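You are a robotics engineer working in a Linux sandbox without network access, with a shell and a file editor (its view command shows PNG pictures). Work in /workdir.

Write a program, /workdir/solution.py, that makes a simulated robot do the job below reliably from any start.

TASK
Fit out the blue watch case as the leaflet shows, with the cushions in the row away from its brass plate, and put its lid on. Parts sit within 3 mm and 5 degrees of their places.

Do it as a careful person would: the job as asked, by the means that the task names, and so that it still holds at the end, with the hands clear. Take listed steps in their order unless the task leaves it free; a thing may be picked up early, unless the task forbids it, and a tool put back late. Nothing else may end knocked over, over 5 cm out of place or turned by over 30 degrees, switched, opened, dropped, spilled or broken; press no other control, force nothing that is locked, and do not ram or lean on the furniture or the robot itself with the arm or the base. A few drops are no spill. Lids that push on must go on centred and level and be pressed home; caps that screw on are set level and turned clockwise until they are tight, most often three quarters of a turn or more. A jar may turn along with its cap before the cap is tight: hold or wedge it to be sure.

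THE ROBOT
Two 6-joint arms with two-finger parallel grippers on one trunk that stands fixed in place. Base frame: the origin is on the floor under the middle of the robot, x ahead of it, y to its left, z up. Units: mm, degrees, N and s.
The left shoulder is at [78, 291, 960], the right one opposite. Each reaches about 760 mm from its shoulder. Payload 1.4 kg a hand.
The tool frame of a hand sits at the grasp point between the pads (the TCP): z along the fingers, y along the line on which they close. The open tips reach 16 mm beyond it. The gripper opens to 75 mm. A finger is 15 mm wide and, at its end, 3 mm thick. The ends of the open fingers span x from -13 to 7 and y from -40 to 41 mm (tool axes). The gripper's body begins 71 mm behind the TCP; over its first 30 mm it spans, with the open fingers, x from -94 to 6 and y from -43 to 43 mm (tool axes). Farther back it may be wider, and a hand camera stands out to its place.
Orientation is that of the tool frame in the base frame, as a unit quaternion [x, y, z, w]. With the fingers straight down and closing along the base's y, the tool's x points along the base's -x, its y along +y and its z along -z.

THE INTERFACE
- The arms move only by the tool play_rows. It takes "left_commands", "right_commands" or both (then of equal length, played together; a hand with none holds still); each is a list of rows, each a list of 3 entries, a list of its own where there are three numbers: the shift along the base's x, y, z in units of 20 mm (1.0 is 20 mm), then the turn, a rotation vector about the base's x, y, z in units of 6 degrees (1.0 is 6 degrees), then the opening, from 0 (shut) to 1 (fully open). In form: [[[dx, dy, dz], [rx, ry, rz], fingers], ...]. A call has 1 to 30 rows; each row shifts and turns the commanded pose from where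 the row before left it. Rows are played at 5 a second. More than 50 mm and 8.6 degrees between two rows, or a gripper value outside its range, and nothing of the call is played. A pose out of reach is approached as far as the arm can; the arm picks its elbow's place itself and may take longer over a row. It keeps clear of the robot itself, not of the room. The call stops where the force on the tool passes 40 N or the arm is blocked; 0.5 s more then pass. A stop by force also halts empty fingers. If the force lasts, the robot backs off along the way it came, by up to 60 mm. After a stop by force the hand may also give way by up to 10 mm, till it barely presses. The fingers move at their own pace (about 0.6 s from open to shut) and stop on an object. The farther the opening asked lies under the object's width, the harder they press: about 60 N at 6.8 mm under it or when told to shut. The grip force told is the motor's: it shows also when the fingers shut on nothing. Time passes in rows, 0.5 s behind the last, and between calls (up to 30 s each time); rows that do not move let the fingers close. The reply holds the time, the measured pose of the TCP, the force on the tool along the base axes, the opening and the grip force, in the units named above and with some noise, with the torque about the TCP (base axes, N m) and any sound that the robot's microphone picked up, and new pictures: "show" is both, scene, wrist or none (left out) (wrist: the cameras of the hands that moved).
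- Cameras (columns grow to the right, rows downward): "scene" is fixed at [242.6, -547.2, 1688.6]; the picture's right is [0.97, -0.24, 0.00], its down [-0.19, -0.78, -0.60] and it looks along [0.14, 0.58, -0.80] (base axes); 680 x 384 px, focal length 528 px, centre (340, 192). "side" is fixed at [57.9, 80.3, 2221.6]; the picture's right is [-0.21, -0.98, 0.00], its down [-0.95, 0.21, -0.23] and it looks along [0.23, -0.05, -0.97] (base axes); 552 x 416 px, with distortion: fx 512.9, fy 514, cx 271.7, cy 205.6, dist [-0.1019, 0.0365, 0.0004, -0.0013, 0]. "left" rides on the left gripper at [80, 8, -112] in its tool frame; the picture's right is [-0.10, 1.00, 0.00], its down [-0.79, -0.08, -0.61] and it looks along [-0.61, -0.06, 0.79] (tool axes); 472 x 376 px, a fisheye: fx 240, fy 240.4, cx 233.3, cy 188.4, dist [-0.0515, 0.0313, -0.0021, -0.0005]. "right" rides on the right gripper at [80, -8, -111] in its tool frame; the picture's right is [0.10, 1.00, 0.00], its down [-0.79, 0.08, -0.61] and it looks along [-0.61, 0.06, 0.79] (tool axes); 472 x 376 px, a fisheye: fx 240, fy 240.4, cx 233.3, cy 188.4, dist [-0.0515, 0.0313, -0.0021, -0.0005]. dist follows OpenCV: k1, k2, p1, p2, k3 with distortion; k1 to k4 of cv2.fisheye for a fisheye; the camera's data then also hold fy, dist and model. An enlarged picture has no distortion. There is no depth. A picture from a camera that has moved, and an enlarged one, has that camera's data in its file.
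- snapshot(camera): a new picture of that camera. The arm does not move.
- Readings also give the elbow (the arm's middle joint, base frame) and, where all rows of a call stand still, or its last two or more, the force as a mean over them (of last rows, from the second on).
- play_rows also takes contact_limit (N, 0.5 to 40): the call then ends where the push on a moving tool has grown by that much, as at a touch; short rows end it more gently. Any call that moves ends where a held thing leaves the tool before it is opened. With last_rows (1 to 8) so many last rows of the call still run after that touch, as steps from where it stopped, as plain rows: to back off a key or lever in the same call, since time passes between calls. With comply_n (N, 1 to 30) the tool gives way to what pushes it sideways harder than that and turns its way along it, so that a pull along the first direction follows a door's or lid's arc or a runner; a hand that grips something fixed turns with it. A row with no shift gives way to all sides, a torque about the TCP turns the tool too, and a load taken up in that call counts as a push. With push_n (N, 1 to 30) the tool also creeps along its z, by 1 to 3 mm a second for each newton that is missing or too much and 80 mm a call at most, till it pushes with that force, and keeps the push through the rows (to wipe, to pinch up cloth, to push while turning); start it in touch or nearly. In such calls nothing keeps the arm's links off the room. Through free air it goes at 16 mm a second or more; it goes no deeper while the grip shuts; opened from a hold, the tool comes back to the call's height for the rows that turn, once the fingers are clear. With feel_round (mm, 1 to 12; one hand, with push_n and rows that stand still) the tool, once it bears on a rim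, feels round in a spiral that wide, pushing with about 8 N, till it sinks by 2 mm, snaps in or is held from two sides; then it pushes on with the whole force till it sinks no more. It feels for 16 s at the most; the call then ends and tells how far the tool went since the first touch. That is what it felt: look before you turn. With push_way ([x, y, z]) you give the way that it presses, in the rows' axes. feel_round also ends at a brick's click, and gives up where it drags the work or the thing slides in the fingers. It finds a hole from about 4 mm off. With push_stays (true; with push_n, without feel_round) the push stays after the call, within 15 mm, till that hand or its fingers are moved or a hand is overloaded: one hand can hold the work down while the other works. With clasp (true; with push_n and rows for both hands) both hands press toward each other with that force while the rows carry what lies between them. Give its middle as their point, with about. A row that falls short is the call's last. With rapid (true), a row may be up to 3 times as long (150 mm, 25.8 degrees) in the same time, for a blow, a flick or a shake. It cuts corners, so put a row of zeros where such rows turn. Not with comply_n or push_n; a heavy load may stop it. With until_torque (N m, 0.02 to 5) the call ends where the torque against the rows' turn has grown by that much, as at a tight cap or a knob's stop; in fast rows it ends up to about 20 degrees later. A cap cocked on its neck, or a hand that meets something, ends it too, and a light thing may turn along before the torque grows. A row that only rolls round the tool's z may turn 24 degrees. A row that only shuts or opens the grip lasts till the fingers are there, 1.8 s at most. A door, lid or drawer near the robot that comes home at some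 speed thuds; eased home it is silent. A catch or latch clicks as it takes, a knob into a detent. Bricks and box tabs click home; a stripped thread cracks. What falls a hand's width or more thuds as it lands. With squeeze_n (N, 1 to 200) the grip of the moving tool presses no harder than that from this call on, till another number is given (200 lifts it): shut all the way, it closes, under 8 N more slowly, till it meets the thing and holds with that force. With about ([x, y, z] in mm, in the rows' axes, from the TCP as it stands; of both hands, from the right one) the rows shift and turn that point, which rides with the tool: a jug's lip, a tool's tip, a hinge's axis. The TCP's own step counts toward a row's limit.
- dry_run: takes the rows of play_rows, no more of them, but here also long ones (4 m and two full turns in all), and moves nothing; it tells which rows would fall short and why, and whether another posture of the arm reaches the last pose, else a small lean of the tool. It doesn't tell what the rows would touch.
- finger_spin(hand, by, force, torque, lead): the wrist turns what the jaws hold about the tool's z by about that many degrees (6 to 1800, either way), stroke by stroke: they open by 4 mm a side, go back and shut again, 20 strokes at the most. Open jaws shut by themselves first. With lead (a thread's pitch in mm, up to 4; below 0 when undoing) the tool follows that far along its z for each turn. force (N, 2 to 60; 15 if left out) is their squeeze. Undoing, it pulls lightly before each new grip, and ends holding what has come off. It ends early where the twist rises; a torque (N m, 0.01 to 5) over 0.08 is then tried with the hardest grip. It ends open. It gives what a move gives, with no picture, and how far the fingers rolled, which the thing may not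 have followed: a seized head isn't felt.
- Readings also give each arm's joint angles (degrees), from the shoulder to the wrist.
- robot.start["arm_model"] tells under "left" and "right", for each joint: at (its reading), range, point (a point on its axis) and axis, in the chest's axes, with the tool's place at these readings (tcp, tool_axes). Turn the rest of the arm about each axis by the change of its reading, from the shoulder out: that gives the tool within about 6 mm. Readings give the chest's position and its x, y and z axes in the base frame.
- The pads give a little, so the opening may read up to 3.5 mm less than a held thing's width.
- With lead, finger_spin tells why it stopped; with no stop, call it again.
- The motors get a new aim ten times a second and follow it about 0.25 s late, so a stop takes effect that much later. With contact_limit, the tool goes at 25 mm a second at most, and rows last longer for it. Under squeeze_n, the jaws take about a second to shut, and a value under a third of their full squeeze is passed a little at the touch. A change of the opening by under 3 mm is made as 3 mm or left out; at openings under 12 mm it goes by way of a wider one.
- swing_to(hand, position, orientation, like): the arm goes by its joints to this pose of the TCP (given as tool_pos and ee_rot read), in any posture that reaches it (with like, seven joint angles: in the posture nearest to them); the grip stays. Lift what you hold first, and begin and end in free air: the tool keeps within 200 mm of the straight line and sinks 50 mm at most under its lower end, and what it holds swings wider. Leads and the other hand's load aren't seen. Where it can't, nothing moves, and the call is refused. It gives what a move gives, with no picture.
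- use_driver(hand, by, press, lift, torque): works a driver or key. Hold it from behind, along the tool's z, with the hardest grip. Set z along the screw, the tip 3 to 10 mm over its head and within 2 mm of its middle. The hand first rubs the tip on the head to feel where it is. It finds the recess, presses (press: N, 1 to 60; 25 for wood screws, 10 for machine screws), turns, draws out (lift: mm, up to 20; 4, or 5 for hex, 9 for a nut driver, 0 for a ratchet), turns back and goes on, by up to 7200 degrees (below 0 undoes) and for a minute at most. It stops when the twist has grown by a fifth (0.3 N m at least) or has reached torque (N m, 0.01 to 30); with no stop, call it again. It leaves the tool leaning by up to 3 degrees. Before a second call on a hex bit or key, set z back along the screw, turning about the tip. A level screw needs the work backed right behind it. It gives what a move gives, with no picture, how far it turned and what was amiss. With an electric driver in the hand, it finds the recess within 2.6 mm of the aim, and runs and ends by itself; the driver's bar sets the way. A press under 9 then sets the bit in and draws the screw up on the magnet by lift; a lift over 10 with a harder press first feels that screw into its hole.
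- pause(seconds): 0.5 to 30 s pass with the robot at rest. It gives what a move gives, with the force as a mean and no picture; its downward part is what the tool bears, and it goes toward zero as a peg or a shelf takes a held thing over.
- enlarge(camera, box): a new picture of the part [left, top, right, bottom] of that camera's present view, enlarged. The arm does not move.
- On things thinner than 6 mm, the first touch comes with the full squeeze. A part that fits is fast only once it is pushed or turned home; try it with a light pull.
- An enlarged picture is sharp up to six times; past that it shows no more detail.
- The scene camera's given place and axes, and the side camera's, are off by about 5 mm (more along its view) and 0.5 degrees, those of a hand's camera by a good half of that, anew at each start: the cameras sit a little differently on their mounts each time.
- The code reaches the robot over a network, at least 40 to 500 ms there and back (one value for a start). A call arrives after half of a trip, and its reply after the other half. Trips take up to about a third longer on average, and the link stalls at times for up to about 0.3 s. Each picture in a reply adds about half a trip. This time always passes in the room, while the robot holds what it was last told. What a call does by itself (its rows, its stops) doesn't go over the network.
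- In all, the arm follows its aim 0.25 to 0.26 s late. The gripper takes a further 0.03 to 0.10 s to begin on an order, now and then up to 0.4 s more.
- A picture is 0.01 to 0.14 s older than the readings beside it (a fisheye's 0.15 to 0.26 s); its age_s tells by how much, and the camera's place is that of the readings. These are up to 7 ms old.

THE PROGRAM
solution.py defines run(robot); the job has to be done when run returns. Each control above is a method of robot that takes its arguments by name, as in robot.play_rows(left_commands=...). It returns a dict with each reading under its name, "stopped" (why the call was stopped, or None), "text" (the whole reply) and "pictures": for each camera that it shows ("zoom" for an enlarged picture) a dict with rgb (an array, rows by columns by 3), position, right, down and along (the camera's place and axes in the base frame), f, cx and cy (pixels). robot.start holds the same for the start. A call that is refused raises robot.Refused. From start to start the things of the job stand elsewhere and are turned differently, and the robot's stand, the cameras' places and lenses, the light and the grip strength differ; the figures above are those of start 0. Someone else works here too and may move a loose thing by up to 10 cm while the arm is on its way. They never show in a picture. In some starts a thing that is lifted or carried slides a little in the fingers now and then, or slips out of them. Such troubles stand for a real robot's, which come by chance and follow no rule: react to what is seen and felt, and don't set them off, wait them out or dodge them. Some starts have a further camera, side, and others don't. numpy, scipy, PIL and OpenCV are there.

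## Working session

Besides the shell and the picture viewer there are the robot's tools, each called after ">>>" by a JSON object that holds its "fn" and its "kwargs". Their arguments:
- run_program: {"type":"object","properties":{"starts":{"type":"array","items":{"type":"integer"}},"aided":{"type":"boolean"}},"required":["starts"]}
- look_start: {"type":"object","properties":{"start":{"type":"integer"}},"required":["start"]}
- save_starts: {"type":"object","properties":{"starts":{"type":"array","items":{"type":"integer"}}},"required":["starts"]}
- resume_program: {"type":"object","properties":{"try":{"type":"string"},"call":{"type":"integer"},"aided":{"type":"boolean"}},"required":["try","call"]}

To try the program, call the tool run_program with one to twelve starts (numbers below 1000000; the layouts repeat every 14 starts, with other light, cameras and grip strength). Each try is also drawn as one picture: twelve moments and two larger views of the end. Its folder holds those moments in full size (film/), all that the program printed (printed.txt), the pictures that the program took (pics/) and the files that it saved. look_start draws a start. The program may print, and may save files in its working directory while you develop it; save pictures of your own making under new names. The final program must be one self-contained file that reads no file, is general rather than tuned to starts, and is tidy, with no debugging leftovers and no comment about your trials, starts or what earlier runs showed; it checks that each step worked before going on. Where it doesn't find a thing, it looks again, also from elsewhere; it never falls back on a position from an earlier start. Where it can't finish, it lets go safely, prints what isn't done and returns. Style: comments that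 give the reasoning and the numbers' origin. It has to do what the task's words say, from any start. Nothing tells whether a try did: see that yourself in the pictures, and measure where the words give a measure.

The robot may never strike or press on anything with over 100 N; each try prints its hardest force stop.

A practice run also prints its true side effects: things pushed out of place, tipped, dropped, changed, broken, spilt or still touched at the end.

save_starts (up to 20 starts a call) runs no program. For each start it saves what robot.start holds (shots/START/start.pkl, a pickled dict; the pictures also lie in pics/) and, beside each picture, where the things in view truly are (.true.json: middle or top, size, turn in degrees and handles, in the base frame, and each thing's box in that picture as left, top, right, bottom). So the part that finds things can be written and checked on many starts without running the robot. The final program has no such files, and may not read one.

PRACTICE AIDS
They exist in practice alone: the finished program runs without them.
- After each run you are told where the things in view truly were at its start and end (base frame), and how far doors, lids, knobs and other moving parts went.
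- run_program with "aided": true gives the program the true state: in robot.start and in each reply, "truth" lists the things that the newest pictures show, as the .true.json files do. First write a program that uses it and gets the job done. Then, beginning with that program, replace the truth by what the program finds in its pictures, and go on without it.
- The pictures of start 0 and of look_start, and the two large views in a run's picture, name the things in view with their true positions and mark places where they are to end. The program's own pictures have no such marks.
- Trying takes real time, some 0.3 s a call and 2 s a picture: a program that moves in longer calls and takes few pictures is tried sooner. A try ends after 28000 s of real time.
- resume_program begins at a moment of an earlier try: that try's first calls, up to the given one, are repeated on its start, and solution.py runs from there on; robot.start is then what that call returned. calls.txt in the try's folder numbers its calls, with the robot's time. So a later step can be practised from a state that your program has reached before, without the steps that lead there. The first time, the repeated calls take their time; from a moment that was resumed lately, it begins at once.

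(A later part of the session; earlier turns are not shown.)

```bash
cd /workdir; sed -n 84,150p runs/039_start426/dbg.txt | cut -c1-220;  grep -n "MOVE\|PRINT\|seated" runs/039_start426/dbg.txt | cut -c1-200; cat src/fit.py
```

```text
 124  219.0 === MOVE short divider left lean 28 seat 2 cost 0.53 from [371.5 109.6 748.5] to [0. 0. 6.] wall 611
 129  230.2 grip error [-0.8 -0.2  1.5 -0.   0.1 -0.1] [0.1 0.  0. ]
 132  232.7 gap 3.2 4.0 in hand [ 1.3  0.   0.5 -0.1 -0.5  0.2]
 136  241.0   held [ 0.   0.1  0.1 -0.   0.  -0. ] (0.93, 70.94) gap 3.2
 139  245.4   held [-0.  0.  0.  0. -0. -0.] (0.93, 73.23) gap 3.2
 140  248.0     step (45.0, 1.51, 1.0) h 46.0 65.1 R 0.1 [-0.03, -0.01, -0.01] low [-0.7  1.8] high [-1.7  1.5]
 141  249.9     step (42.0, 1.51, 1.0) h 44.4 63.7 R 0.8 [0.37, 0.01, -0.05] low [0.1 1.6] high [-0.9  1.4]
 142  252.0     step (39.0, 1.51, 1.0) h 43.2 62.3 R 0.8 [0.71, 0.0, -0.01] low [1.2 1.4] high [0.7 1.2]
 143  254.1     step (36.0, 1.51, 1.0) h 38.0 56.4 R 0.8 [0.19, -0.02, 0.07] low [1.  1.1] high [0.9 1. ]
 144  256.0     step (33.0, 1.51, 1.0) h 33.8 52.2 R 0.7 [0.31, 0.05, -0.01] low [0.1 0.3] high [0.  0.2]
 145  257.9     step (30.5, 1.13, 1.0) h 30.4 47.8 R 0.5 [0.24, 0.02, -0.02] low [-0.3 -1.2] high [ 0.  -1.2]
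 146  259.6     step (28.0, 0.76, 1.0) h 28.4 45.7 R 0.4 [0.21, 0.01, 0.02] low [-0.3 -1.8] high [-0.  -1.7]
 147  261.3     step (25.5, 0.38, 1.0) h 25.1 43.5 R 0.7 [0.44, -0.03, 0.01] low [ 0.6 -0.1] high [ 0.9 -0.1]
 148  263.0     step (23.0, -0.0, 1.0) h 23.5 41.9 R 0.7 [0.55, -0.01, -0.01] low [ 0.8 -0.1] high [ 0.8 -0.2]
 148  263.0   dip True 23.5 [-0.4  0. ] 1.51
 149  264.7     step (23.0, 2.5, 1.0) h 22.4 40.8 R 0.5 [0.26, 0.03, 0.01] low [1.  2.6] high [1.3 2.6]
 151  265.9   held [ 0.  -0.  -0.1  0.  -0.  -0. ] (0.85, 68.23) gap 3.2
 153  270.1     step (22.0, 2.5, 0.89) h 22.6 40.6 R 0.8 [0.46, 0.02, -0.04] low [-0.2  2.9] high [0.1 2.6]
 154  272.0     step (21.0, 2.5, 0.78) h 23.0 38.4 R 0.2 [0.03, -0.01, -0.02] low [-0.4  2.7] high [-0.6  2.5]
 155  273.9     step (20.0, 2.5, 0.68) h 22.2 35.1 R 0.1 [-0.03, 0.02, -0.01] low [-0.6  2.6] high [-0.6  2.5]
 156  275.8     step (19.0, 2.5, 0.57) h 20.2 31.3 R 0.9 [0.24, 0.08, -0.01] low [0.1 2.3] high [-0.2  2.2]
 157  277.7     step (18.0, 2.5, 0.46) h 19.0 28.5 R 0.7 [0.18, 0.02, -0.06] low [0.6 2.2] high [0.2 2.1]
 158  279.6     step (17.0, 2.5, 0.35) h 17.3 24.4 R 0.8 [0.16, 0.03, -0.07] low [1.1 1.5] high [0.6 1.4]
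 158  279.6   level True 24.44 [0.2 0. ] 2.5
 159  281.5     step (14.71, 2.26, 0.3) h 15.7 21.5 R 0.7 [0.63, 0.0, -0.01] low [0.8 1. ] high [0.6 1. ]
 160  283.4     step (12.43, 2.02, 0.25) h 12.3 17.1 R 0.5 [0.28, 0.01, -0.03] low [ 0.6 -0.2] high [ 0.5 -0.2]
 161  285.3     step (10.14, 1.79, 0.2) h 8.8 11.9 R 0.5 [0.12, 0.04, -0.02] low [ 0.2 -0.8] high [ 0.1 -0.7]
 162  287.0     step (7.86, 1.55, 0.15) h 6.7 9.3 R 0.7 [0.54, 0.01, -0.02] low [ 0.5 -1.2] high [ 0.3 -1.2]
 163  288.7     step (5.57, 1.31, 0.1) h 5.3 6.6 R 1.3 [1.02, 0.03, 0.0] low [-0.1 -1.4] high [-0.  -1.4]
 164  290.4     step (3.29, 1.07, 0.05) h 5.9 6.2 R 2.9 [2.25, 0.03, -0.08] low [ 0.1 -1.3] high [-0.1 -1.3]
 165  292.3     step (1.0, 0.83, 0.0) h 5.9 6.3 R 4.5 [3.59, 0.02, -0.11] low [-0.3 -1.2] high [-0.3 -1.2]
 165  292.3   sink 0.0 4.48 [-0.1 -2.   0.1 -0.2 -0.  -0. ]
 169  296.6 checkpoint 
 169  296.6 === MOVE short divider left lean 28 seat 3 cost 0.94 from [337.6 109.3 748.3] to [60.  0.  6.] wall 803
 174  307.7 grip error [ 0.8 -1.   1.4  0.1  0.3  0.1] [ 0.3 -0.  -0. ]
 177  310.2 gap 3.2 4.0 in hand [ 1.   0.  -0.1 -0.  -0.4  0.2]
 181  318.5   held [ 0.  -0.   0.  -0.1 -0.  -0.1] (0.9, 69.15) gap 3.2
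 184  322.9   held [-0.   0.   0.1 -0.  -0.1 -0.1] (0.89, 71.4) gap 3.2
 185  325.4     step (45.0, 1.46, 1.0) h 46.9 66.1 R 0.5 [0.24, -0.01, 0.03] low [-0.9  1.1] high [-1.4  0.9]
 186  327.5     step (42.0, 1.46, 1.0) h 47.6 66.3 R 0.8 [0.76, 0.0, 0.0] low [-0.4  0.6] high [-0.9  0.5]
 187  329.8     step (39.0, 1.46, 1.0) h 42.9 61.8 R 0.7 [0.53, -0.02, -0.01] low [2.4 2.1] high [2.3 1.9]
 188  331.9     step (36.0, 1.46, 1.0) h 37.4 56.3 R 0.8 [0.51, -0.01, -0.03] low [1.6 1. ] high [1.8 0.9]
 189  333.8     step (33.0, 1.46, 1.0) h 33.9 52.1 R 1.5 [0.98, -0.03, 0.06] low [0.5 0.2] high [0.5 0.2]
 190  335.7     step (30.5, 1.1, 1.0) h 31.9 49.5 R 0.7 [0.45, 0.03, 0.02] low [-0.2 -0.7] high [ 0.1 -0.6]
 191  337.6     step (28.0, 0.73, 1.0) h 28.0 45.2 R 3.0 [2.03, -0.03, 0.12] low [-0.6 -1.6] high [-0.5 -1.4]
 192  342.1     sway (28.0, 0.73, 1.0) h 24.8 42.6 R 0.4 [0.29, 0.01, 0.0] low [0.3 0.3] high [0.4 0.3]
 193  343.8     step (25.5, 0.37, 1.0) h 24.7 42.5 R 0.8 [0.74, 0.0, -0.01] low [0.2 0. ] high [0.3 0. ]
 194  345.5     step (23.0, -0.0, 1.0) h 23.9 41.5 R 1.0 [0.49, -0.01, -0.06] low [0.6 0.2] high [0.7 0.3]
 194  345.5   dip True 23.93 [-0.5  0. ] 1.46
 195  347.2     step (23.0, 2.5, 1.0) h 22.3 40.1 R 0.6 [0.44, -0.02, -0.01] low [0.6 1.9] high [0.6 1.9]
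 197  348.4   held [-0.  -0.  -0.1 -0.   0.  -0. ] (0.84, 59.92) gap 3.2
 199  352.6     step (22.0, 2.5, 0.89) h 20.6 39.1 R 0.8 [0.43, 0.01, -0.05] low [-0.   2.5] high [-0.2  2.1]
 200  354.5     step (21.0, 2.5, 0.78) h 23.9 39.2 R 1.0 [0.7, -0.03, -0.03] low [0.1 1.3] high [-0.3  1.1]
 201  356.4     step (20.0, 2.5, 0.68) h 22.4 35.4 R 0.8 [0.41, 0.01, -0.05] low [-0.3  1.7] high [-0.8  1.6]
 202  358.2     step (19.0, 2.5, 0.57) h 21.3 32.8 R 1.2 [1.04, 0.01, -0.02] low [0.1 1.5] high [0.  1.3]
 203  360.1     step (18.0, 2.5, 0.46) h 18.3 27.3 R 1.1 [0.8, -0.01, -0.04] low [0.5 1.5] high [0.3 1.4]
 204  361.9     step (17.0, 2.5, 0.35) h 17.2 23.9 R 1.3 [0.75, -0.02, -0.07] low [0.3 1.1] high [0.5 1.1]
 204  361.9   level True 23.86 [-0.5  0. ] 2.5
 205  363.8     step (14.71, 2.26, 0.3) h 16.4 22.3 R 1.0 [0.82, 0.02, -0.01] low [0.3 0.7] high [0.5 0.7]
 206  365.6     step (12.43, 2.02, 0.25) h 13.7 17.8 R 1.7 [1.43, -0.02, 0.02] low [0.8 0. ] high [0.9 0. ]
 207  367.6     step (10.14, 1.79, 0.2) h 8.9 12.1 R 1.2 [0.84, -0.04, -0.03] low [ 0.6 -0.6] high [ 0.9 -0.6]
 208  369.2     step (7.86, 1.55, 0.15) h 8.4 11.4 R 0.7 [0.71, 0.0, 0.0] low [ 0.2 -0.5] high [ 0.3 -0.5]
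 209  371.2     step (5.57, 1.31, 0.1) h 5.2 6.4 R 1.3 [0.93, -0.04, 0.02] low [-0.1 -0.8] high [-0.  -0.8]
 210  372.9     step (3.29, 1.07, 0.05) h 5.6 6.0 R 2.7 [2.09, 0.01, -0.07] low [-0.2 -1. ] high [-0.2 -1. ]
 211  374.8     step (1.0, 0.83, 0.0) h 5.8 5.8 R 4.0 [3.21, -0.01, -0.1] low [-0.4 -1.1] high [-0.2 -1.1]
 211  374.8   sink 0.0 4.01 [-0.8 -1.9 -0.2 -0.   0.2 -0.1]
 215  379.1 checkpoint 
12:  33   65.3 === MOVE long divider left lean 20 seat 0 cost 0.17 from [438.  110.1 748.2] to [0. 0. 6.] wall 153
51:  79  143.9 === MOVE short divider left lean 20 seat 1 cost 0.41 from [404.1 109.9 748.4] to [-60.   0.   6.] wall 412
84: 124  219.0 === MOVE short divider left lean 28 seat 2 cost 0.53 from [371.5 109.6 748.5] to [0. 0. 6.] wall 611
117: 169  296.6 === MOVE short divider left lean 28 seat 3 cost 0.94 from [337.6 109.3 748.3] to [60.  0.  6.] wall 803
151: 215  379.1 === MOVE cushion right lean 20 seat None cost 3.45 from [ 522.9 -120.2  739.5] to [334.2 -55.  740. ] wall 1031
157: 234  416.0 === MOVE cushion left lean 20 seat 4 cost 0.88 from [335.7 -54.7 740. ] to [-90.  30.   6.] wall 1111
178: 272  481.7   seated cushion [-0.8 -1.   0.2  1.9 -0.1 -0.1] 0.9 30.48
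180: 272  481.7 === MOVE cushion right lean 28 seat None cost 3.61 from [ 611.1 -229.4  739.7] to [ 354.9 -107.4  740. ] wall 1274
186: 291  517.9 === MOVE cushion left lean 20 seat 5 cost 0.64 from [ 355.6 -103.4  740.1] to [-30.  30.   6.] wall 1365
207: 328  582.4   seated cushion [-0.2 -1.3 -0.2  1.6 -0.1 -0. ] 0.93 33.57
209: 328  582.4 === MOVE cushion right lean 35 seat None cost 4.62 from [614.6 -64.2 739.3] to [506.8 -59.  740. ] wall 1534
215: 347  618.4 === MOVE cushion left lean 28 seat 6 cost 1.52 from [507.  -59.6 740. ] to [30. 30.  6.] wall 1607
237: 385  683.3   seated cushion [-1.4 -8.1 -2.   4.4  1.6  0.5] 0.37 39.52
238: 388  687.5   seated cushion [-0.9 -7.3 -2.3  3.9  1.8  0.9] 0.78 42.3
239: 388  687.5 PRINT The cushion sits badly, and is taken out again.
241: 388  687.5 === MOVE cushion left lean 20 seat None cost 7.02 from [558.  112.8 744.3] to [408.1 201.9 740. ] wall 1811
248: 406  716.9 === MOVE cushion left lean 20 seat 6 cost 0.69 from [414.3 199.4 740. ] to [30. 30.  6.] wall 1912
270: 444  775.3   seated cushion [-0.5 -1.1 -0.4  1.9 -0.2 -0. ] 0.85 32.7
272: 444  775.3 === MOVE cushion right lean 42 seat None cost 5.41 from [ 633.  -135.3  739.2] to [350.8 -52.2 740. ] wall 2078
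278: 464  813.6 === MOVE cushion left lean 28 seat 7 cost 4.36 from [354.3 -50.7 740. ] to [90. 30.  6.] wall 2170
299: 503  880.4   seated cushion [-0.6 -1.  -0.4  2.2 -0.1  0.4] 0.89 31.99
300: 506  884.5   seated cushion [-0.9  0.2 -0.5  2.2  0.2 -0.5] 0.92 30.84
301: 506  884.5   seated cushion [-0.7  0.4 -0.8  2.1  0.5 -0.1] 0.87 31.52
302: 506  884.5   seated cushion [-0.9 -0.3 -1.   2.2  0.4 -0.3] 0.85 22.67
303: 506  884.5   seated cushion [-1.2 -0.1 -0.4  1.9  0.   0.7] 1.0 21.49
305: 506  884.5 === MOVE roll left lean 10 seat 8 cost 0.76 from [401.2 -19.6 740.1] to [-108.6  -30.     6. ] wall 2356
332: 561  975.5   seated roll [-0.3  0.4 -0.1 -0.2 -0.   0.1] 0.97 38.88
334: 561  975.5 === MOVE roll left lean 28 seat 9 cost 2.22 from [ 345.1 -168.5  741.1] to [-71.4 -30.    6. ] wall 2570
361: 603 1047.2   seated roll [ 0.3  0.2 -0.3 -0.3  0.2 -0.2] 0.97 43.37
363: 603 1047.2 === MOVE roll right lean 10 seat None cost 4.46 from [ 457.9 -228.4  740.8] to [351.5 -86.  740. ] wall 2698
369: 630 1091.3 === MOVE roll left lean 10 seat 10 cost 2.01 from [352.1 -83.8 740. ] to [-90. -30.   6.] wall 2762
392: 682 1180.7   seated roll [ 0.3 -0.2 -0.2  0.1  0.2  0.6] 0.95 10.42
394: 682 1180.7 === MOVE pad right lean 10 seat None cost 3.87 from [ 340.4 -243.2  741.7] to [ 344.4 -100.6  740. ] wall 2970
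400: 704 1220.7 === MOVE pad left lean 10 seat 11 cost 1.52 from [ 344.6 -100.1  740. ] to [-30. -30.   6.] wall 3057
428: 746 1298.8   seated pad [-0.3  0.5  0.2 -0.1 -0.3 -0.1] 0.73 74.67
430: 746 1298.8 === MOVE coffer left lean 28 seat 12 cost 2.53 from [ 429.5 -109.   740.8] to [ 90. -30.   6.] wall 3242
457: 787 1369.0   seated coffer [-0.3 -0.3  0.5 -0.3 -0.5  0.1] 0.83 41.82
458: 790 1373.0   seated cushion [-0.8  0.4 -1.3  1.3  0.1 -0.6] 0.83 28.54
459: 790 1373.0   seated cushion [ 0.2  0.9 -1.4  1.6 -0.4 -0.2] 0.87 29.37
460: 790 1373.0   seated cushion [-0.8  0.1 -1.5  1.8  1.  -0.1] 0.8 23.06
461: 790 1373.0   seated cushion [ 0.3  0.3 -1.4  1.6 -1.1  0.6] 0.99 21.53
463: 790 1373.0 === MOVE lid left lean 20 seat 13 cost 0.13 from [458.3 379.6 739.8] to [ 0.  0. 29.] wall 3380
490: 834 1445.0   seated lid [-0.   0.3  1.3 -1.4 -0.2  0.3] 0.75 193.45
491: 835 1449.3 PRINT The case is fitted out and its lid is on.
from arm import *
# ------------------------------------------------------------------------------------------------
# Fitting a held part into its seat
# ------------------------------------------------------------------------------------------------

TOUCH = 2.3         # N; five times the noise, and less than it takes to pivot the long divider in the jaws
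SWAY = 7.5          # mm; the soft wrist gives by about 5 before a part that rests on a rim begins to slide
AIMS = (0, 0, 1.3, -1.3, 0, 0)  # mm beside a slot, for each attempt with one grip; its mouth catches within 1.5


class Fitting:
    """A part has half a millimetre of play, and the arm strays by as much. So the part comes down
    tilted and a little off to one side, till its low corner is between the walls. It slides over
    till that corner bears on them, and only then comes level. Each step is short and ends by feeling
    for resistance. A divider that has landed beside its slot is swayed across it; any part that
    still doesn't go on is lifted and aimed anew.

    A stage is the low corner's height, how far the part has slid toward it, and the share of the tilt.
    """

    def __init__(self, case, arm, goal, look):
        self.case, self.arm, self.thing, self.goal, self.look = case, arm, arm.load, goal, look
        kind = self.thing.kind
        self.slotted = 'divider' in kind
        # The low side; how much lower it is along x and y; the low corner's depth; the slide's start and end.
        if self.slotted:    # the end near the camera goes first; the long one is less tilted, and reaches farther out
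            low = goal[:2, 0].round() * np.sign(self.thing.T[:3, 0] @ arm.hand.T[:3, 0])
            dips, self.depth, self.before, self.after = 18 * low, 23, -0.7 * (kind == 'long divider'), 2.5
        elif kind == 'lid':     # it goes round the liner, so the slide is reversed; this tilt spares the reach
            low = np.sign(apply(inv(case.T), PIVOT[arm.side]))[:2]
            dips, self.depth, self.before, self.after = (9, 7) * low, 30, 3.5, -4
        else:       # a cushion's round edges guide it in as it is; the outer rolls slide up to their walls
            dips, self.depth, self.before, self.after = np.array(DIPS.get(kind, (0, 0))), 27.5, -3, 2.5
            low = np.sign(dips + [goal[0, 3] - CELLS[0] if kind == 'roll' else 0, 0])
        self.low, self.across = np.r_[low, 0], np.cross(UP, np.r_[low, 0])
        self.foot = np.array(corners(*zip(self.thing.shape.low[:2], self.thing.shape.high[:2]), (0,)))
        size = np.ptp(apply(goal, self.foot), axis=0)[:2]
        self.tilt = np.degrees(np.cross(UP, np.r_[dips / size, 0]))
        self.corner, self.length = np.r_[low * size / 2, 0], size.max()
        self.offset = np.zeros(2)       # mm across a divider: of all of it, and of its high end alone
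        self.free, self.misses = arm.felt, 0

    def target(self, height, slid, tilted, sway=(0, 0)):
        aside, swung = self.offset + sway
        turn = UP * swung / self.length
        shift = self.low * slid + self.across * aside - np.cross(turn, self.corner)
        T = nudged(self.goal, np.r_[shift, self.tilt * tilted + np.degrees(turn)])
        return raised(T, height - apply(T, self.foot)[:, 2].min())

    def jaws(self, *stage):
        return self.arm.jaws_for(self.case.T @ self.target(*stage))

    def in_case(self, points):
        return apply(inv(self.case.T) @ self.thing.T, points)

    def heights(self):
        return self.in_case(self.foot)[:, 2]

    def pass_through(self, start, end, limit=TOUCH, sway=(SWAY, 0)):
        """Step from one stage to another. False as soon as something is in the way, and stays there."""
        way = norm(apply(self.target(*end), self.foot) - apply(self.target(*start), self.foot)).max()
        for stage in np.linspace(start, end, int(np.ceil(way / 3.2)) + 1)[1:]:
            self.arm.inch(self.jaws(*stage))
            dbg_step(self, stage)
            if self.arm.resistance(self.free) > limit and self.slotted and self.heights().max() > self.goal[2, 3] + 5:
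                self.arm.sway(twist_to(self.jaws(*stage), self.jaws(*stage, sway)))
                dbg_step(self, stage, 'sway')
            if self.arm.resistance(self.free) > limit:
                return False
        return True

    def dip(self):
        """Bring the low corner between the walls. False if it has landed on them."""
        # A sinking arm drifts outward by about 0.9 mm. A divider overlaps the liner by only 2.8, so its
        # end is also aimed farther over that, or it could come down inside it and beside the slot.
        drift = 0.9 * unit((self.thing.T[:3, 3] - PIVOT[self.arm.side]) * [1, 1, 0]) @ self.case.T[:3, :3]
        over = self.before + self.slotted * (0.7 - drift @ self.low)
        self.offset[0] -= self.slotted * drift @ self.across
        hover, mouth, down = (RIM + 12, over, 1), (RIM - 3, over, 1), (self.depth, self.before, 1)
        self.arm.go(self.jaws(*hover))
        self.look()
        self.free = self.arm.felt
        passed = self.pass_through(hover, mouth) and self.pass_through(mouth, down)
        height = self.heights().min()
        dbg('  dip', passed, height, self.offset, over)
        if self.slotted and not passed and SHELL - 5 < height < (RIM + SHELL) / 2:
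            # It has found the slot, but stands on the shell behind it. The next aim is the same, only shorter.
            self.before, self.misses = self.before - 1.1, self.misses - 1
            return False
        return passed or height < (RIM + SHELL) / 2

    def level(self, drop):
        """Slide the low corner home and bring the others down beside it. Gives the last stage, if they are in."""
        home = (self.depth, self.after, 1)
        self.pass_through((self.depth, self.before, 1), home, np.inf)
        self.look(pushed=True)
        if self.slotted:    # the low end is in its slot, so any offset that it seems to have is the picture's
            self.offset[0] = (self.in_case(self.goal[:3, :3].T @ self.corner) - self.goal[:3, 3]) @ self.across
        self.arm.inch(self.jaws(*home))
        # A part is in once its high corner is well below what that could land on: for a divider
        # the shell, for the lid the liner, for the others a divider, whose top is at 33.7.
        if self.slotted:
            inside, last = SHELL - 4, (SHELL - 12, self.after, 0.35)
        elif self.thing.kind == 'lid':
            inside, last = (RIM + SHELL) / 2, (SHELL - 0.5, self.after, 0)
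        else:
            inside, last = 31, (max(self.depth, FLOOR + min(drop(), DROP)), self.after, 0)
        passed = self.pass_through(home, last, TOUCH if self.slotted else 2.5 * TOUCH, (0, SWAY))
        passed &= self.arm.resistance(self.free) < TOUCH
        dbg('  level', passed, self.heights().max(), self.offset, self.after)
        return last if passed or self.heights().max() < inside else None

    def sink(self, stage, drop):
        """Go down till the part stands, or till it is that far above its seat. False if it sticks."""
        bottom = self.goal[2, 3] + (drop or -5)
        self.pass_through(stage, (min(bottom, stage[0]), self.after / 3, 0), (3 if self.slotted else 2) * TOUCH)
        dbg('  sink', drop, self.arm.resistance(self.free), twist_to(self.goal, inv(self.case.T) @ self.thing.T))
        return self.heights().mean() < self.goal[2, 3] + drop + 5

    def enter(self, drop):
        """True once the part is in; if not, it is lifted clear again. drop() tells how high the fingers must stay."""
        self.offset = np.array([AIMS[self.misses], -AIMS[self.misses - 1]], float) * self.slotted
        stage = self.dip() and self.level(drop)
        if stage and self.sink(stage, min(drop(), DROP + 1)):
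            return True
        self.misses += 1
        self.arm.rise(RIM + 16 - self.heights().min())
        return False
```

```bash
cd /workdir; python3 ut.py v428a.png 3 1 runs/039_start428/o0780.jpg runs/039_start428/o0785.jpg runs/039_start428/o0796.jpg runs/039_start428/o0800.jpg runs/039_start428/o0815.jpg runs/039_start428/o0811.jpg; ls runs/039_start426 | tr '\n' ' '; cat src/find.py; grep -n "coffer" src/*.py | cut -c1-200
```

```text
calls.pkl calls.txt ck0000.pkl ck0079.pkl ck0124.pkl ck0169.pkl ck0215.pkl ck0234.pkl ck0272.pkl ck0291.pkl ck0328.pkl ck0347.pkl ck0388.pkl ck0406.pkl ck0444.pkl ck0464.pkl ck0506.pkl ck0561.pkl ck0603.pkl ck0630.pkl ck0682.pkl ck0704.pkl ck0746.pkl ck0790.pkl dbg.txt film film.png o0003.jpg o0006.jpg o0010.jpg o0013.jpg o0016.jpg o0019.jpg o0023.jpg o0027.jpg o0030.jpg o0033.jpg o0036.jpg o0041.jpg o0045.jpg o0048.jpg o0061.jpg o0079.jpg o0082.jpg o0087.jpg o0091.jpg o0094.jpg o0106.jpg o0124.jpg o0127.jpg o0132.jpg o0136.jpg o0139.jpg o0151.jpg o0169.jpg o0172.jpg o0177.jpg o0181.jpg o0184.jpg o0197.jpg o0215.jpg o0219.jpg o0224.jpg o0228.jpg o0234.jpg o0239.jpg o0244.jpg o0248.jpg o0251.jpg o0260.jpg o0272.jpg o0276.jpg o0281.jpg o0285.jpg o0291.jpg o0295.jpg o0300.jpg o0304.jpg o0307.jpg o0316.jpg o0328.jpg o0332.jpg o0337.jpg o0341.jpg o0347.jpg o0352.jpg o0357.jpg o0361.jpg o0364.jpg o0373.jpg o0385.jpg o0388.jpg o0391.jpg o0396.jpg o0400.jpg o0406.jpg o0409.jpg o0414.jpg o0419.jpg o0422.jpg o0431.jpg o0444.jpg o0448.jpg o0453.jpg o0457.jpg o0464.jpg o0469.jpg o0474.jpg o0479.jpg o0482.jpg o0491.jpg o0503.jpg o0506.jpg o0509.jpg o0521.jpg o0526.jpg o0536.jpg o0548.jpg o0561.jpg o0564.jpg o0571.jpg o0575.jpg o0578.jpg o0590.jpg o0603.jpg o0607.jpg o0619.jpg o0624.jpg o0630.jpg o0634.jpg o0646.jpg o0650.jpg o0653.jpg o0671.jpg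 o0682.jpg o0687.jpg o0692.jpg o0697.jpg o0704.jpg o0708.jpg o0713.jpg o0717.jpg o0720.jpg o0732.jpg o0746.jpg o0750.jpg o0755.jpg o0759.jpg o0762.jpg o0774.jpg o0787.jpg o0790.jpg o0793.jpg o0798.jpg o0802.jpg o0807.jpg o0819.jpg o0831.jpg o0834.jpg pics printed.txt solution.py start.pkl from world import *
# ------------------------------------------------------------------------------------------------
# Finding a thing whose place is unknown: colour proposes places, the edges decide
# ------------------------------------------------------------------------------------------------

CELL = 3.0      # mm, of the plan view
PLAN = np.stack(np.meshgrid(np.arange(150, 960, CELL), np.arange(-560, 720, CELL), indexing='ij'), 2)
WORKPLACE = corners((400, 640), both(200), [TABLE_Z])       # in reach of both arms: the mat is there however it lies
SYMMETRY = {'pad': 90, 'coffer': 90, 'holder': 360}     # the others look alike after half a turn
SMALL = ('cushion', 'roll', 'pad', 'coffer')
FOUND, SURE = 0.65, 0.8     # shares of fitting edges; a wrong pose mostly gives under 0.5


def on_plan(picture, image, height):
    """An image laid out on the level plane at that height above the table."""
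    uv, inside = picture.pixels(np.dstack([PLAN, np.full(PLAN.shape[:2], TABLE_Z + height)]))
    return sample(image, uv), inside


class Colours:
    """A picture's colours, balanced on the cutting mat, and which of its pixels show the hand."""

    def __init__(self, picture, things):
        self.picture, hand = picture, picture.hand
        uv = np.stack(np.meshgrid(*map(np.arange, picture.size // 2)), 2) * 2.0
        owner = cast(picture.camera[:3, 3], picture.rays(uv.reshape(-1, 2)), hand.fingers + [hand.palm])[1]
        self.free = cv2.resize((owner < 0).reshape(uv.shape[:2]).astype(np.float32), tuple(picture.size))
        smooth = cv2.GaussianBlur(picture.rgb, (0, 0), 0.7)
        seen, inside = on_plan(picture, np.dstack([smooth, self.free]), 0)
        # The floor is much like the mat, so only what lies between the things counts.
        sides = ConvexHull(np.array(WORKPLACE + [thing.T[:3, 3] for thing in things])[:, :2]).equations
        table = seen[inside & (seen[..., 3] > 0.5) & (PLAN @ sides[:, :2].T + sides[:, 2] < 20).all(2), :3]
        mat = np.array(COLOURS['mat'], float)
        for _ in range(8):      # the commonest colour near the mat's
            weight = np.exp(-0.5 * norm((features(table) - features(mat)) / [0.25, 0.12, 0.06]) ** 2)
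            mat = (weight @ table + mat) / (weight.sum() + 1)
        self.features = features(smooth * (COLOURS['mat'] / mat))
        ground = sum(np.exp(-0.5 * norm((self.features - features(COLOURS[paint])) / spread) ** 2)
                     for paint, spread in (('mat', [0.3, 0.06, 0.04]), ('wood', [0.3, 0.12, 0.08])))
        seen, inside = on_plan(picture, np.dstack([ground, self.free]), 0)
        self.ground = (inside & (seen > [0.4, 0.5]).all(2)).astype(np.float32)

    def likeness(self, paint, seen=None):
        """From 0 to 1: could the pixels show that paint, in shade or light, in glare or blurred with the mat?"""
        seen = self.features if seen is None else seen
        top = np.array(COLOURS[PAINTS[paint]], float)
        misses = [norm((seen - look) / np.r_[0.25, [0.07 + 0.2 * norm(look[1:])] * 2])
                  for look in features([0.46 * top, 0.7 * top, top, top + 50, 0.6 * top + 35])]
        return np.exp(-0.5 * np.min(misses, 0) ** 2).astype(np.float32)

    def shown(self, family):
        """The share of these things that lies in the picture and is not behind the hand."""
        spread = np.array(corners(*[(0.1, 0.3, 0.5, 0.7, 0.9)] * 3))
        points = [apply(thing.T, thing.shape.low + spread * (thing.shape.high - thing.shape.low)) for thing in family]
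        uv, inside = self.picture.pixels(np.array(points))
        return np.mean(sample(self.free, uv) * inside)

    def covered(self, world, family, count):
        """Of so many spots round these things, those that should show them, with their paints and normals."""
        picture, bodies = self.picture, world.bodies(self.picture.hand)
        uv = picture.pixels(np.vstack([apply(thing.T, thing.shape.points) for thing in family]))[0]
        uv = world.rng.uniform(*np.clip([uv.min(0), uv.max(0)], 0, picture.size - 1), (count, 2))
        _, owner, paint, normal = cast(picture.camera[:3, 3], picture.rays(uv), bodies)
        own = np.isin(owner, [bodies.index(thing) for thing in family])
        return sample(self.features, uv[None])[0][own], sample(picture.rgb, uv[None])[0][own], paint[own], normal[own]

    def agreement(self, world, family):
        """How well the pixels that these things should cover have their colours."""
        seen, _, paint, _ = self.covered(world, family, 500)
        return sum(self.likeness(p, seen[paint == p]).sum() for p in set(paint)) / (len(paint) + 1)

    def unexplained(self, world, thing):
        """What a thing's paints and the light on its faces leave over of its pixels, as a logarithm."""
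        _, rgb, paint, normal = self.covered(world, [thing], 10000)
        causes = np.c_[normal, paint[:, None] == np.arange(len(PAINTS))]
        return np.log(np.mean(norm(rgb - causes @ np.linalg.lstsq(causes, rgb, rcond=None)[0])))

    def plate_side(self, world, case):
        """A vector toward the side of the case that shows the brass plate, or away from a side that is plain blue."""
        eye, found = self.picture.camera[:3, 3], np.zeros(3)
        for side in both(1):
            points = apply(case.T, corners((-14, 0, 14), (side * 67.5,), (13, 16, 19)))
            rays, outward = unit(points - eye), side * case.T[:3, 1]
            uv, inside = self.picture.pixels(points)
            shown = inside & (rays @ outward < -0.25)
            shown &= cast(eye, rays, world.bodies(self.picture.hand))[0] > norm(points - eye) - 2
            seen = sample(self.features, uv[None])[0]
            brass, blue = (self.likeness(PAINTS.index(paint), seen) for paint in ('brass', 'blue'))
            found += outward * np.mean(shown * (brass - blue / 2))
        return found


def proposals(colours, family, turns):
    """Likely places (x, y, yaw) of a family that now stands at the origin, by its colours from above."""
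    points = np.vstack([apply(thing.T, thing.shape.points) for thing in family])
    half = int(norm(points[:, :2]).max() / CELL) + 6
    grid = np.stack(np.meshgrid(*[np.arange(-3 * half - 1, 3 * half + 2) * CELL / 3] * 2, indexing='ij'), 2)
    eye = UP * 20000
    spots = np.dstack([grid, np.full(grid.shape[:2], TABLE_Z + 20)]).reshape(-1, 3)
    paints = cast(eye, unit(spots - eye), family)[2].reshape(grid.shape[:2])
    window = maximum_filter(paints > 0, 29)
    contrast, filled = np.zeros((2, len(turns)) + PLAN.shape[:2], np.float32)

    def matched(plan, kernel, yaw):
        turned = cv2.warpAffine(kernel, cv2.getRotationMatrix2D((3 * half + 1,) * 2, yaw, 1), kernel.shape)
        coarse = cv2.resize(turned, (2 * half + 1,) * 2, interpolation=cv2.INTER_AREA) * 9
        return cv2.filter2D(plan, -1, coarse, borderType=cv2.BORDER_CONSTANT)

    for paint in np.unique(paints[paints > 0]):
        # A painted solid is seen with its sides, so it is looked for somewhat under its top.
        highest = max((apply(thing.T, solid.points)[:, 2] for thing in family for solid in thing.shape.solids
                       if solid.paint == paint), key=np.max)
        plan, inside = on_plan(colours.picture, np.dstack([colours.likeness(paint), colours.free]),
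                               0.7 * highest.max() + 0.3 * highest.min() - TABLE_Z)
        plan = np.where(inside & (plan[..., 1] > 0.5), plan[..., 0], 0.2)     # what is hidden may be either
        painted = paints == paint
        around = window & ~maximum_filter(painted, 9)
        for k, yaw in enumerate(turns):
            filled[k] += matched(plan, painted / np.count_nonzero(paints), yaw)
            if PAINTS[paint] != 'grey':     # which is too like the mat to stand out
                contrast[k] += matched(plan, painted / painted.sum() - around / around.sum(), yaw)
    score = contrast * filled ** 2
    best = score.max(0) * (cv2.blur(colours.ground, (2 * half + 15,) * 2) > 0.15)      # on the table only
    best *= norm(PLAN - colours.picture.camera[:2, 3]) < 480        # farther off, a cushion is under 20 pixels wide
    peaks = np.argwhere((best == maximum_filter(best, 11)) & (best > max(0.02, 0.15 * best.max())))
    return [(*PLAN[i, j], turns[score[:, i, j].argmax()]) for i, j in sorted(peaks, key=lambda at: -best[tuple(at)])]


def level(shift, turn):
    """Spreads for a thing that rests on something level."""
    return np.array([shift, shift, 0.1, 0.1, 0.1, turn])


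def find(world, colours, thing):
    """Look for a thing all over the picture, and enter it if it is there."""
    picture, period = colours.picture, SYMMETRY.get(thing.kind, 180)
    before = world.save()
    others = [other for other in world.known() if other.kind == thing.kind or thing.kind in SMALL and not other.parent]

    def vacant(place):
        """No other thing stands there."""
        places = [(apply(inv(other.T), np.r_[place[:2], TABLE_Z]), other.shape) for other in others]
        return all((abs(local[:2]) > np.maximum(shape.high[:2], 15)).any() for local, shape in places)

    # Of the turns that look alike, those nearest to the last one seen are tried: the case's two ends differ.
    first = 0 if thing.last_seen is None else yaw_of(thing.last_seen) - period / 2
    thing.local = pose(UP * TABLE_Z)
    family, small = world.family(thing), thing.kind in SMALL
    places = list(filter(vacant, proposals(colours, family, first + np.arange(0, period, 10))))
    best, state = FOUND, before
    for x, y, yaw in places[:8]:
        # The colours tell little about a small thing's turn, or which way round the holder stands.
        for turn in range(0, period, 45 if small else 180):
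            world.restore(before)
            world.set(thing, pose([x, y, TABLE_Z], yaw=yaw + turn), None, level(5, 12) if small else level(7, 4))
            world.tie(thing, picture)
            if colours.shown(family) < 0.7:
                continue
            world.fit(picture, family)
            share, count = world.match(picture, family)
            if (share > best and count > (15 if small else 50) and vacant(thing.T[:, 3])
                    and colours.agreement(world, family) > 0.35):
                best, state = share, world.save()
        if best > (FOUND if small else SURE):      # a big thing can half fit when it is laid across itself
            break
    world.restore(state)
    return state is not before
src/find.py:9:SYMMETRY = {'pad': 90, 'coffer': 90, 'holder': 360}     # the others look alike after half a turn
src/find.py:10:SMALL = ('cushion', 'roll', 'pad', 'coffer')
src/job.py:14:SQUEEZE = {'cushion': 5, 'roll': 20, 'pad': 25, 'coffer': 25, 'case': 30}      # N; the others take the full grip
src/plan.py:12:         + [('pad', pose([CELLS[1], -30, FLOOR])), ('coffer', pose([CELLS[3], -30, FLOOR])),
src/plan.py:16:DIPS = {'roll': (0, 9), 'pad': (-9, 9), 'coffer': (-9, 9)}
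src/plan.py:32:    'coffer': [(0, 0, 20, (0,), 55, 0)],
src/plan.py:41:          'roll': [(20, 90, 18, (0, 9)), (20, 0, 55, (0,))], 'coffer': [(15, 0, 55, (0, 6)), (33, 0, 12.8, (0,))]}
src/plan.py:43:ENDWISE = {'coffer': (29.6, (12, 20)), 'pad': (39.7, (8, 18)), 'roll': (41.2, (0, 4))}
src/shapes.py:154:    'coffer': Shape(Solid(corners(both(27.45), both(27.45), (0, 29.6)), 'green'), stud(0, 0, 6.4, (29.6, 42))),
```

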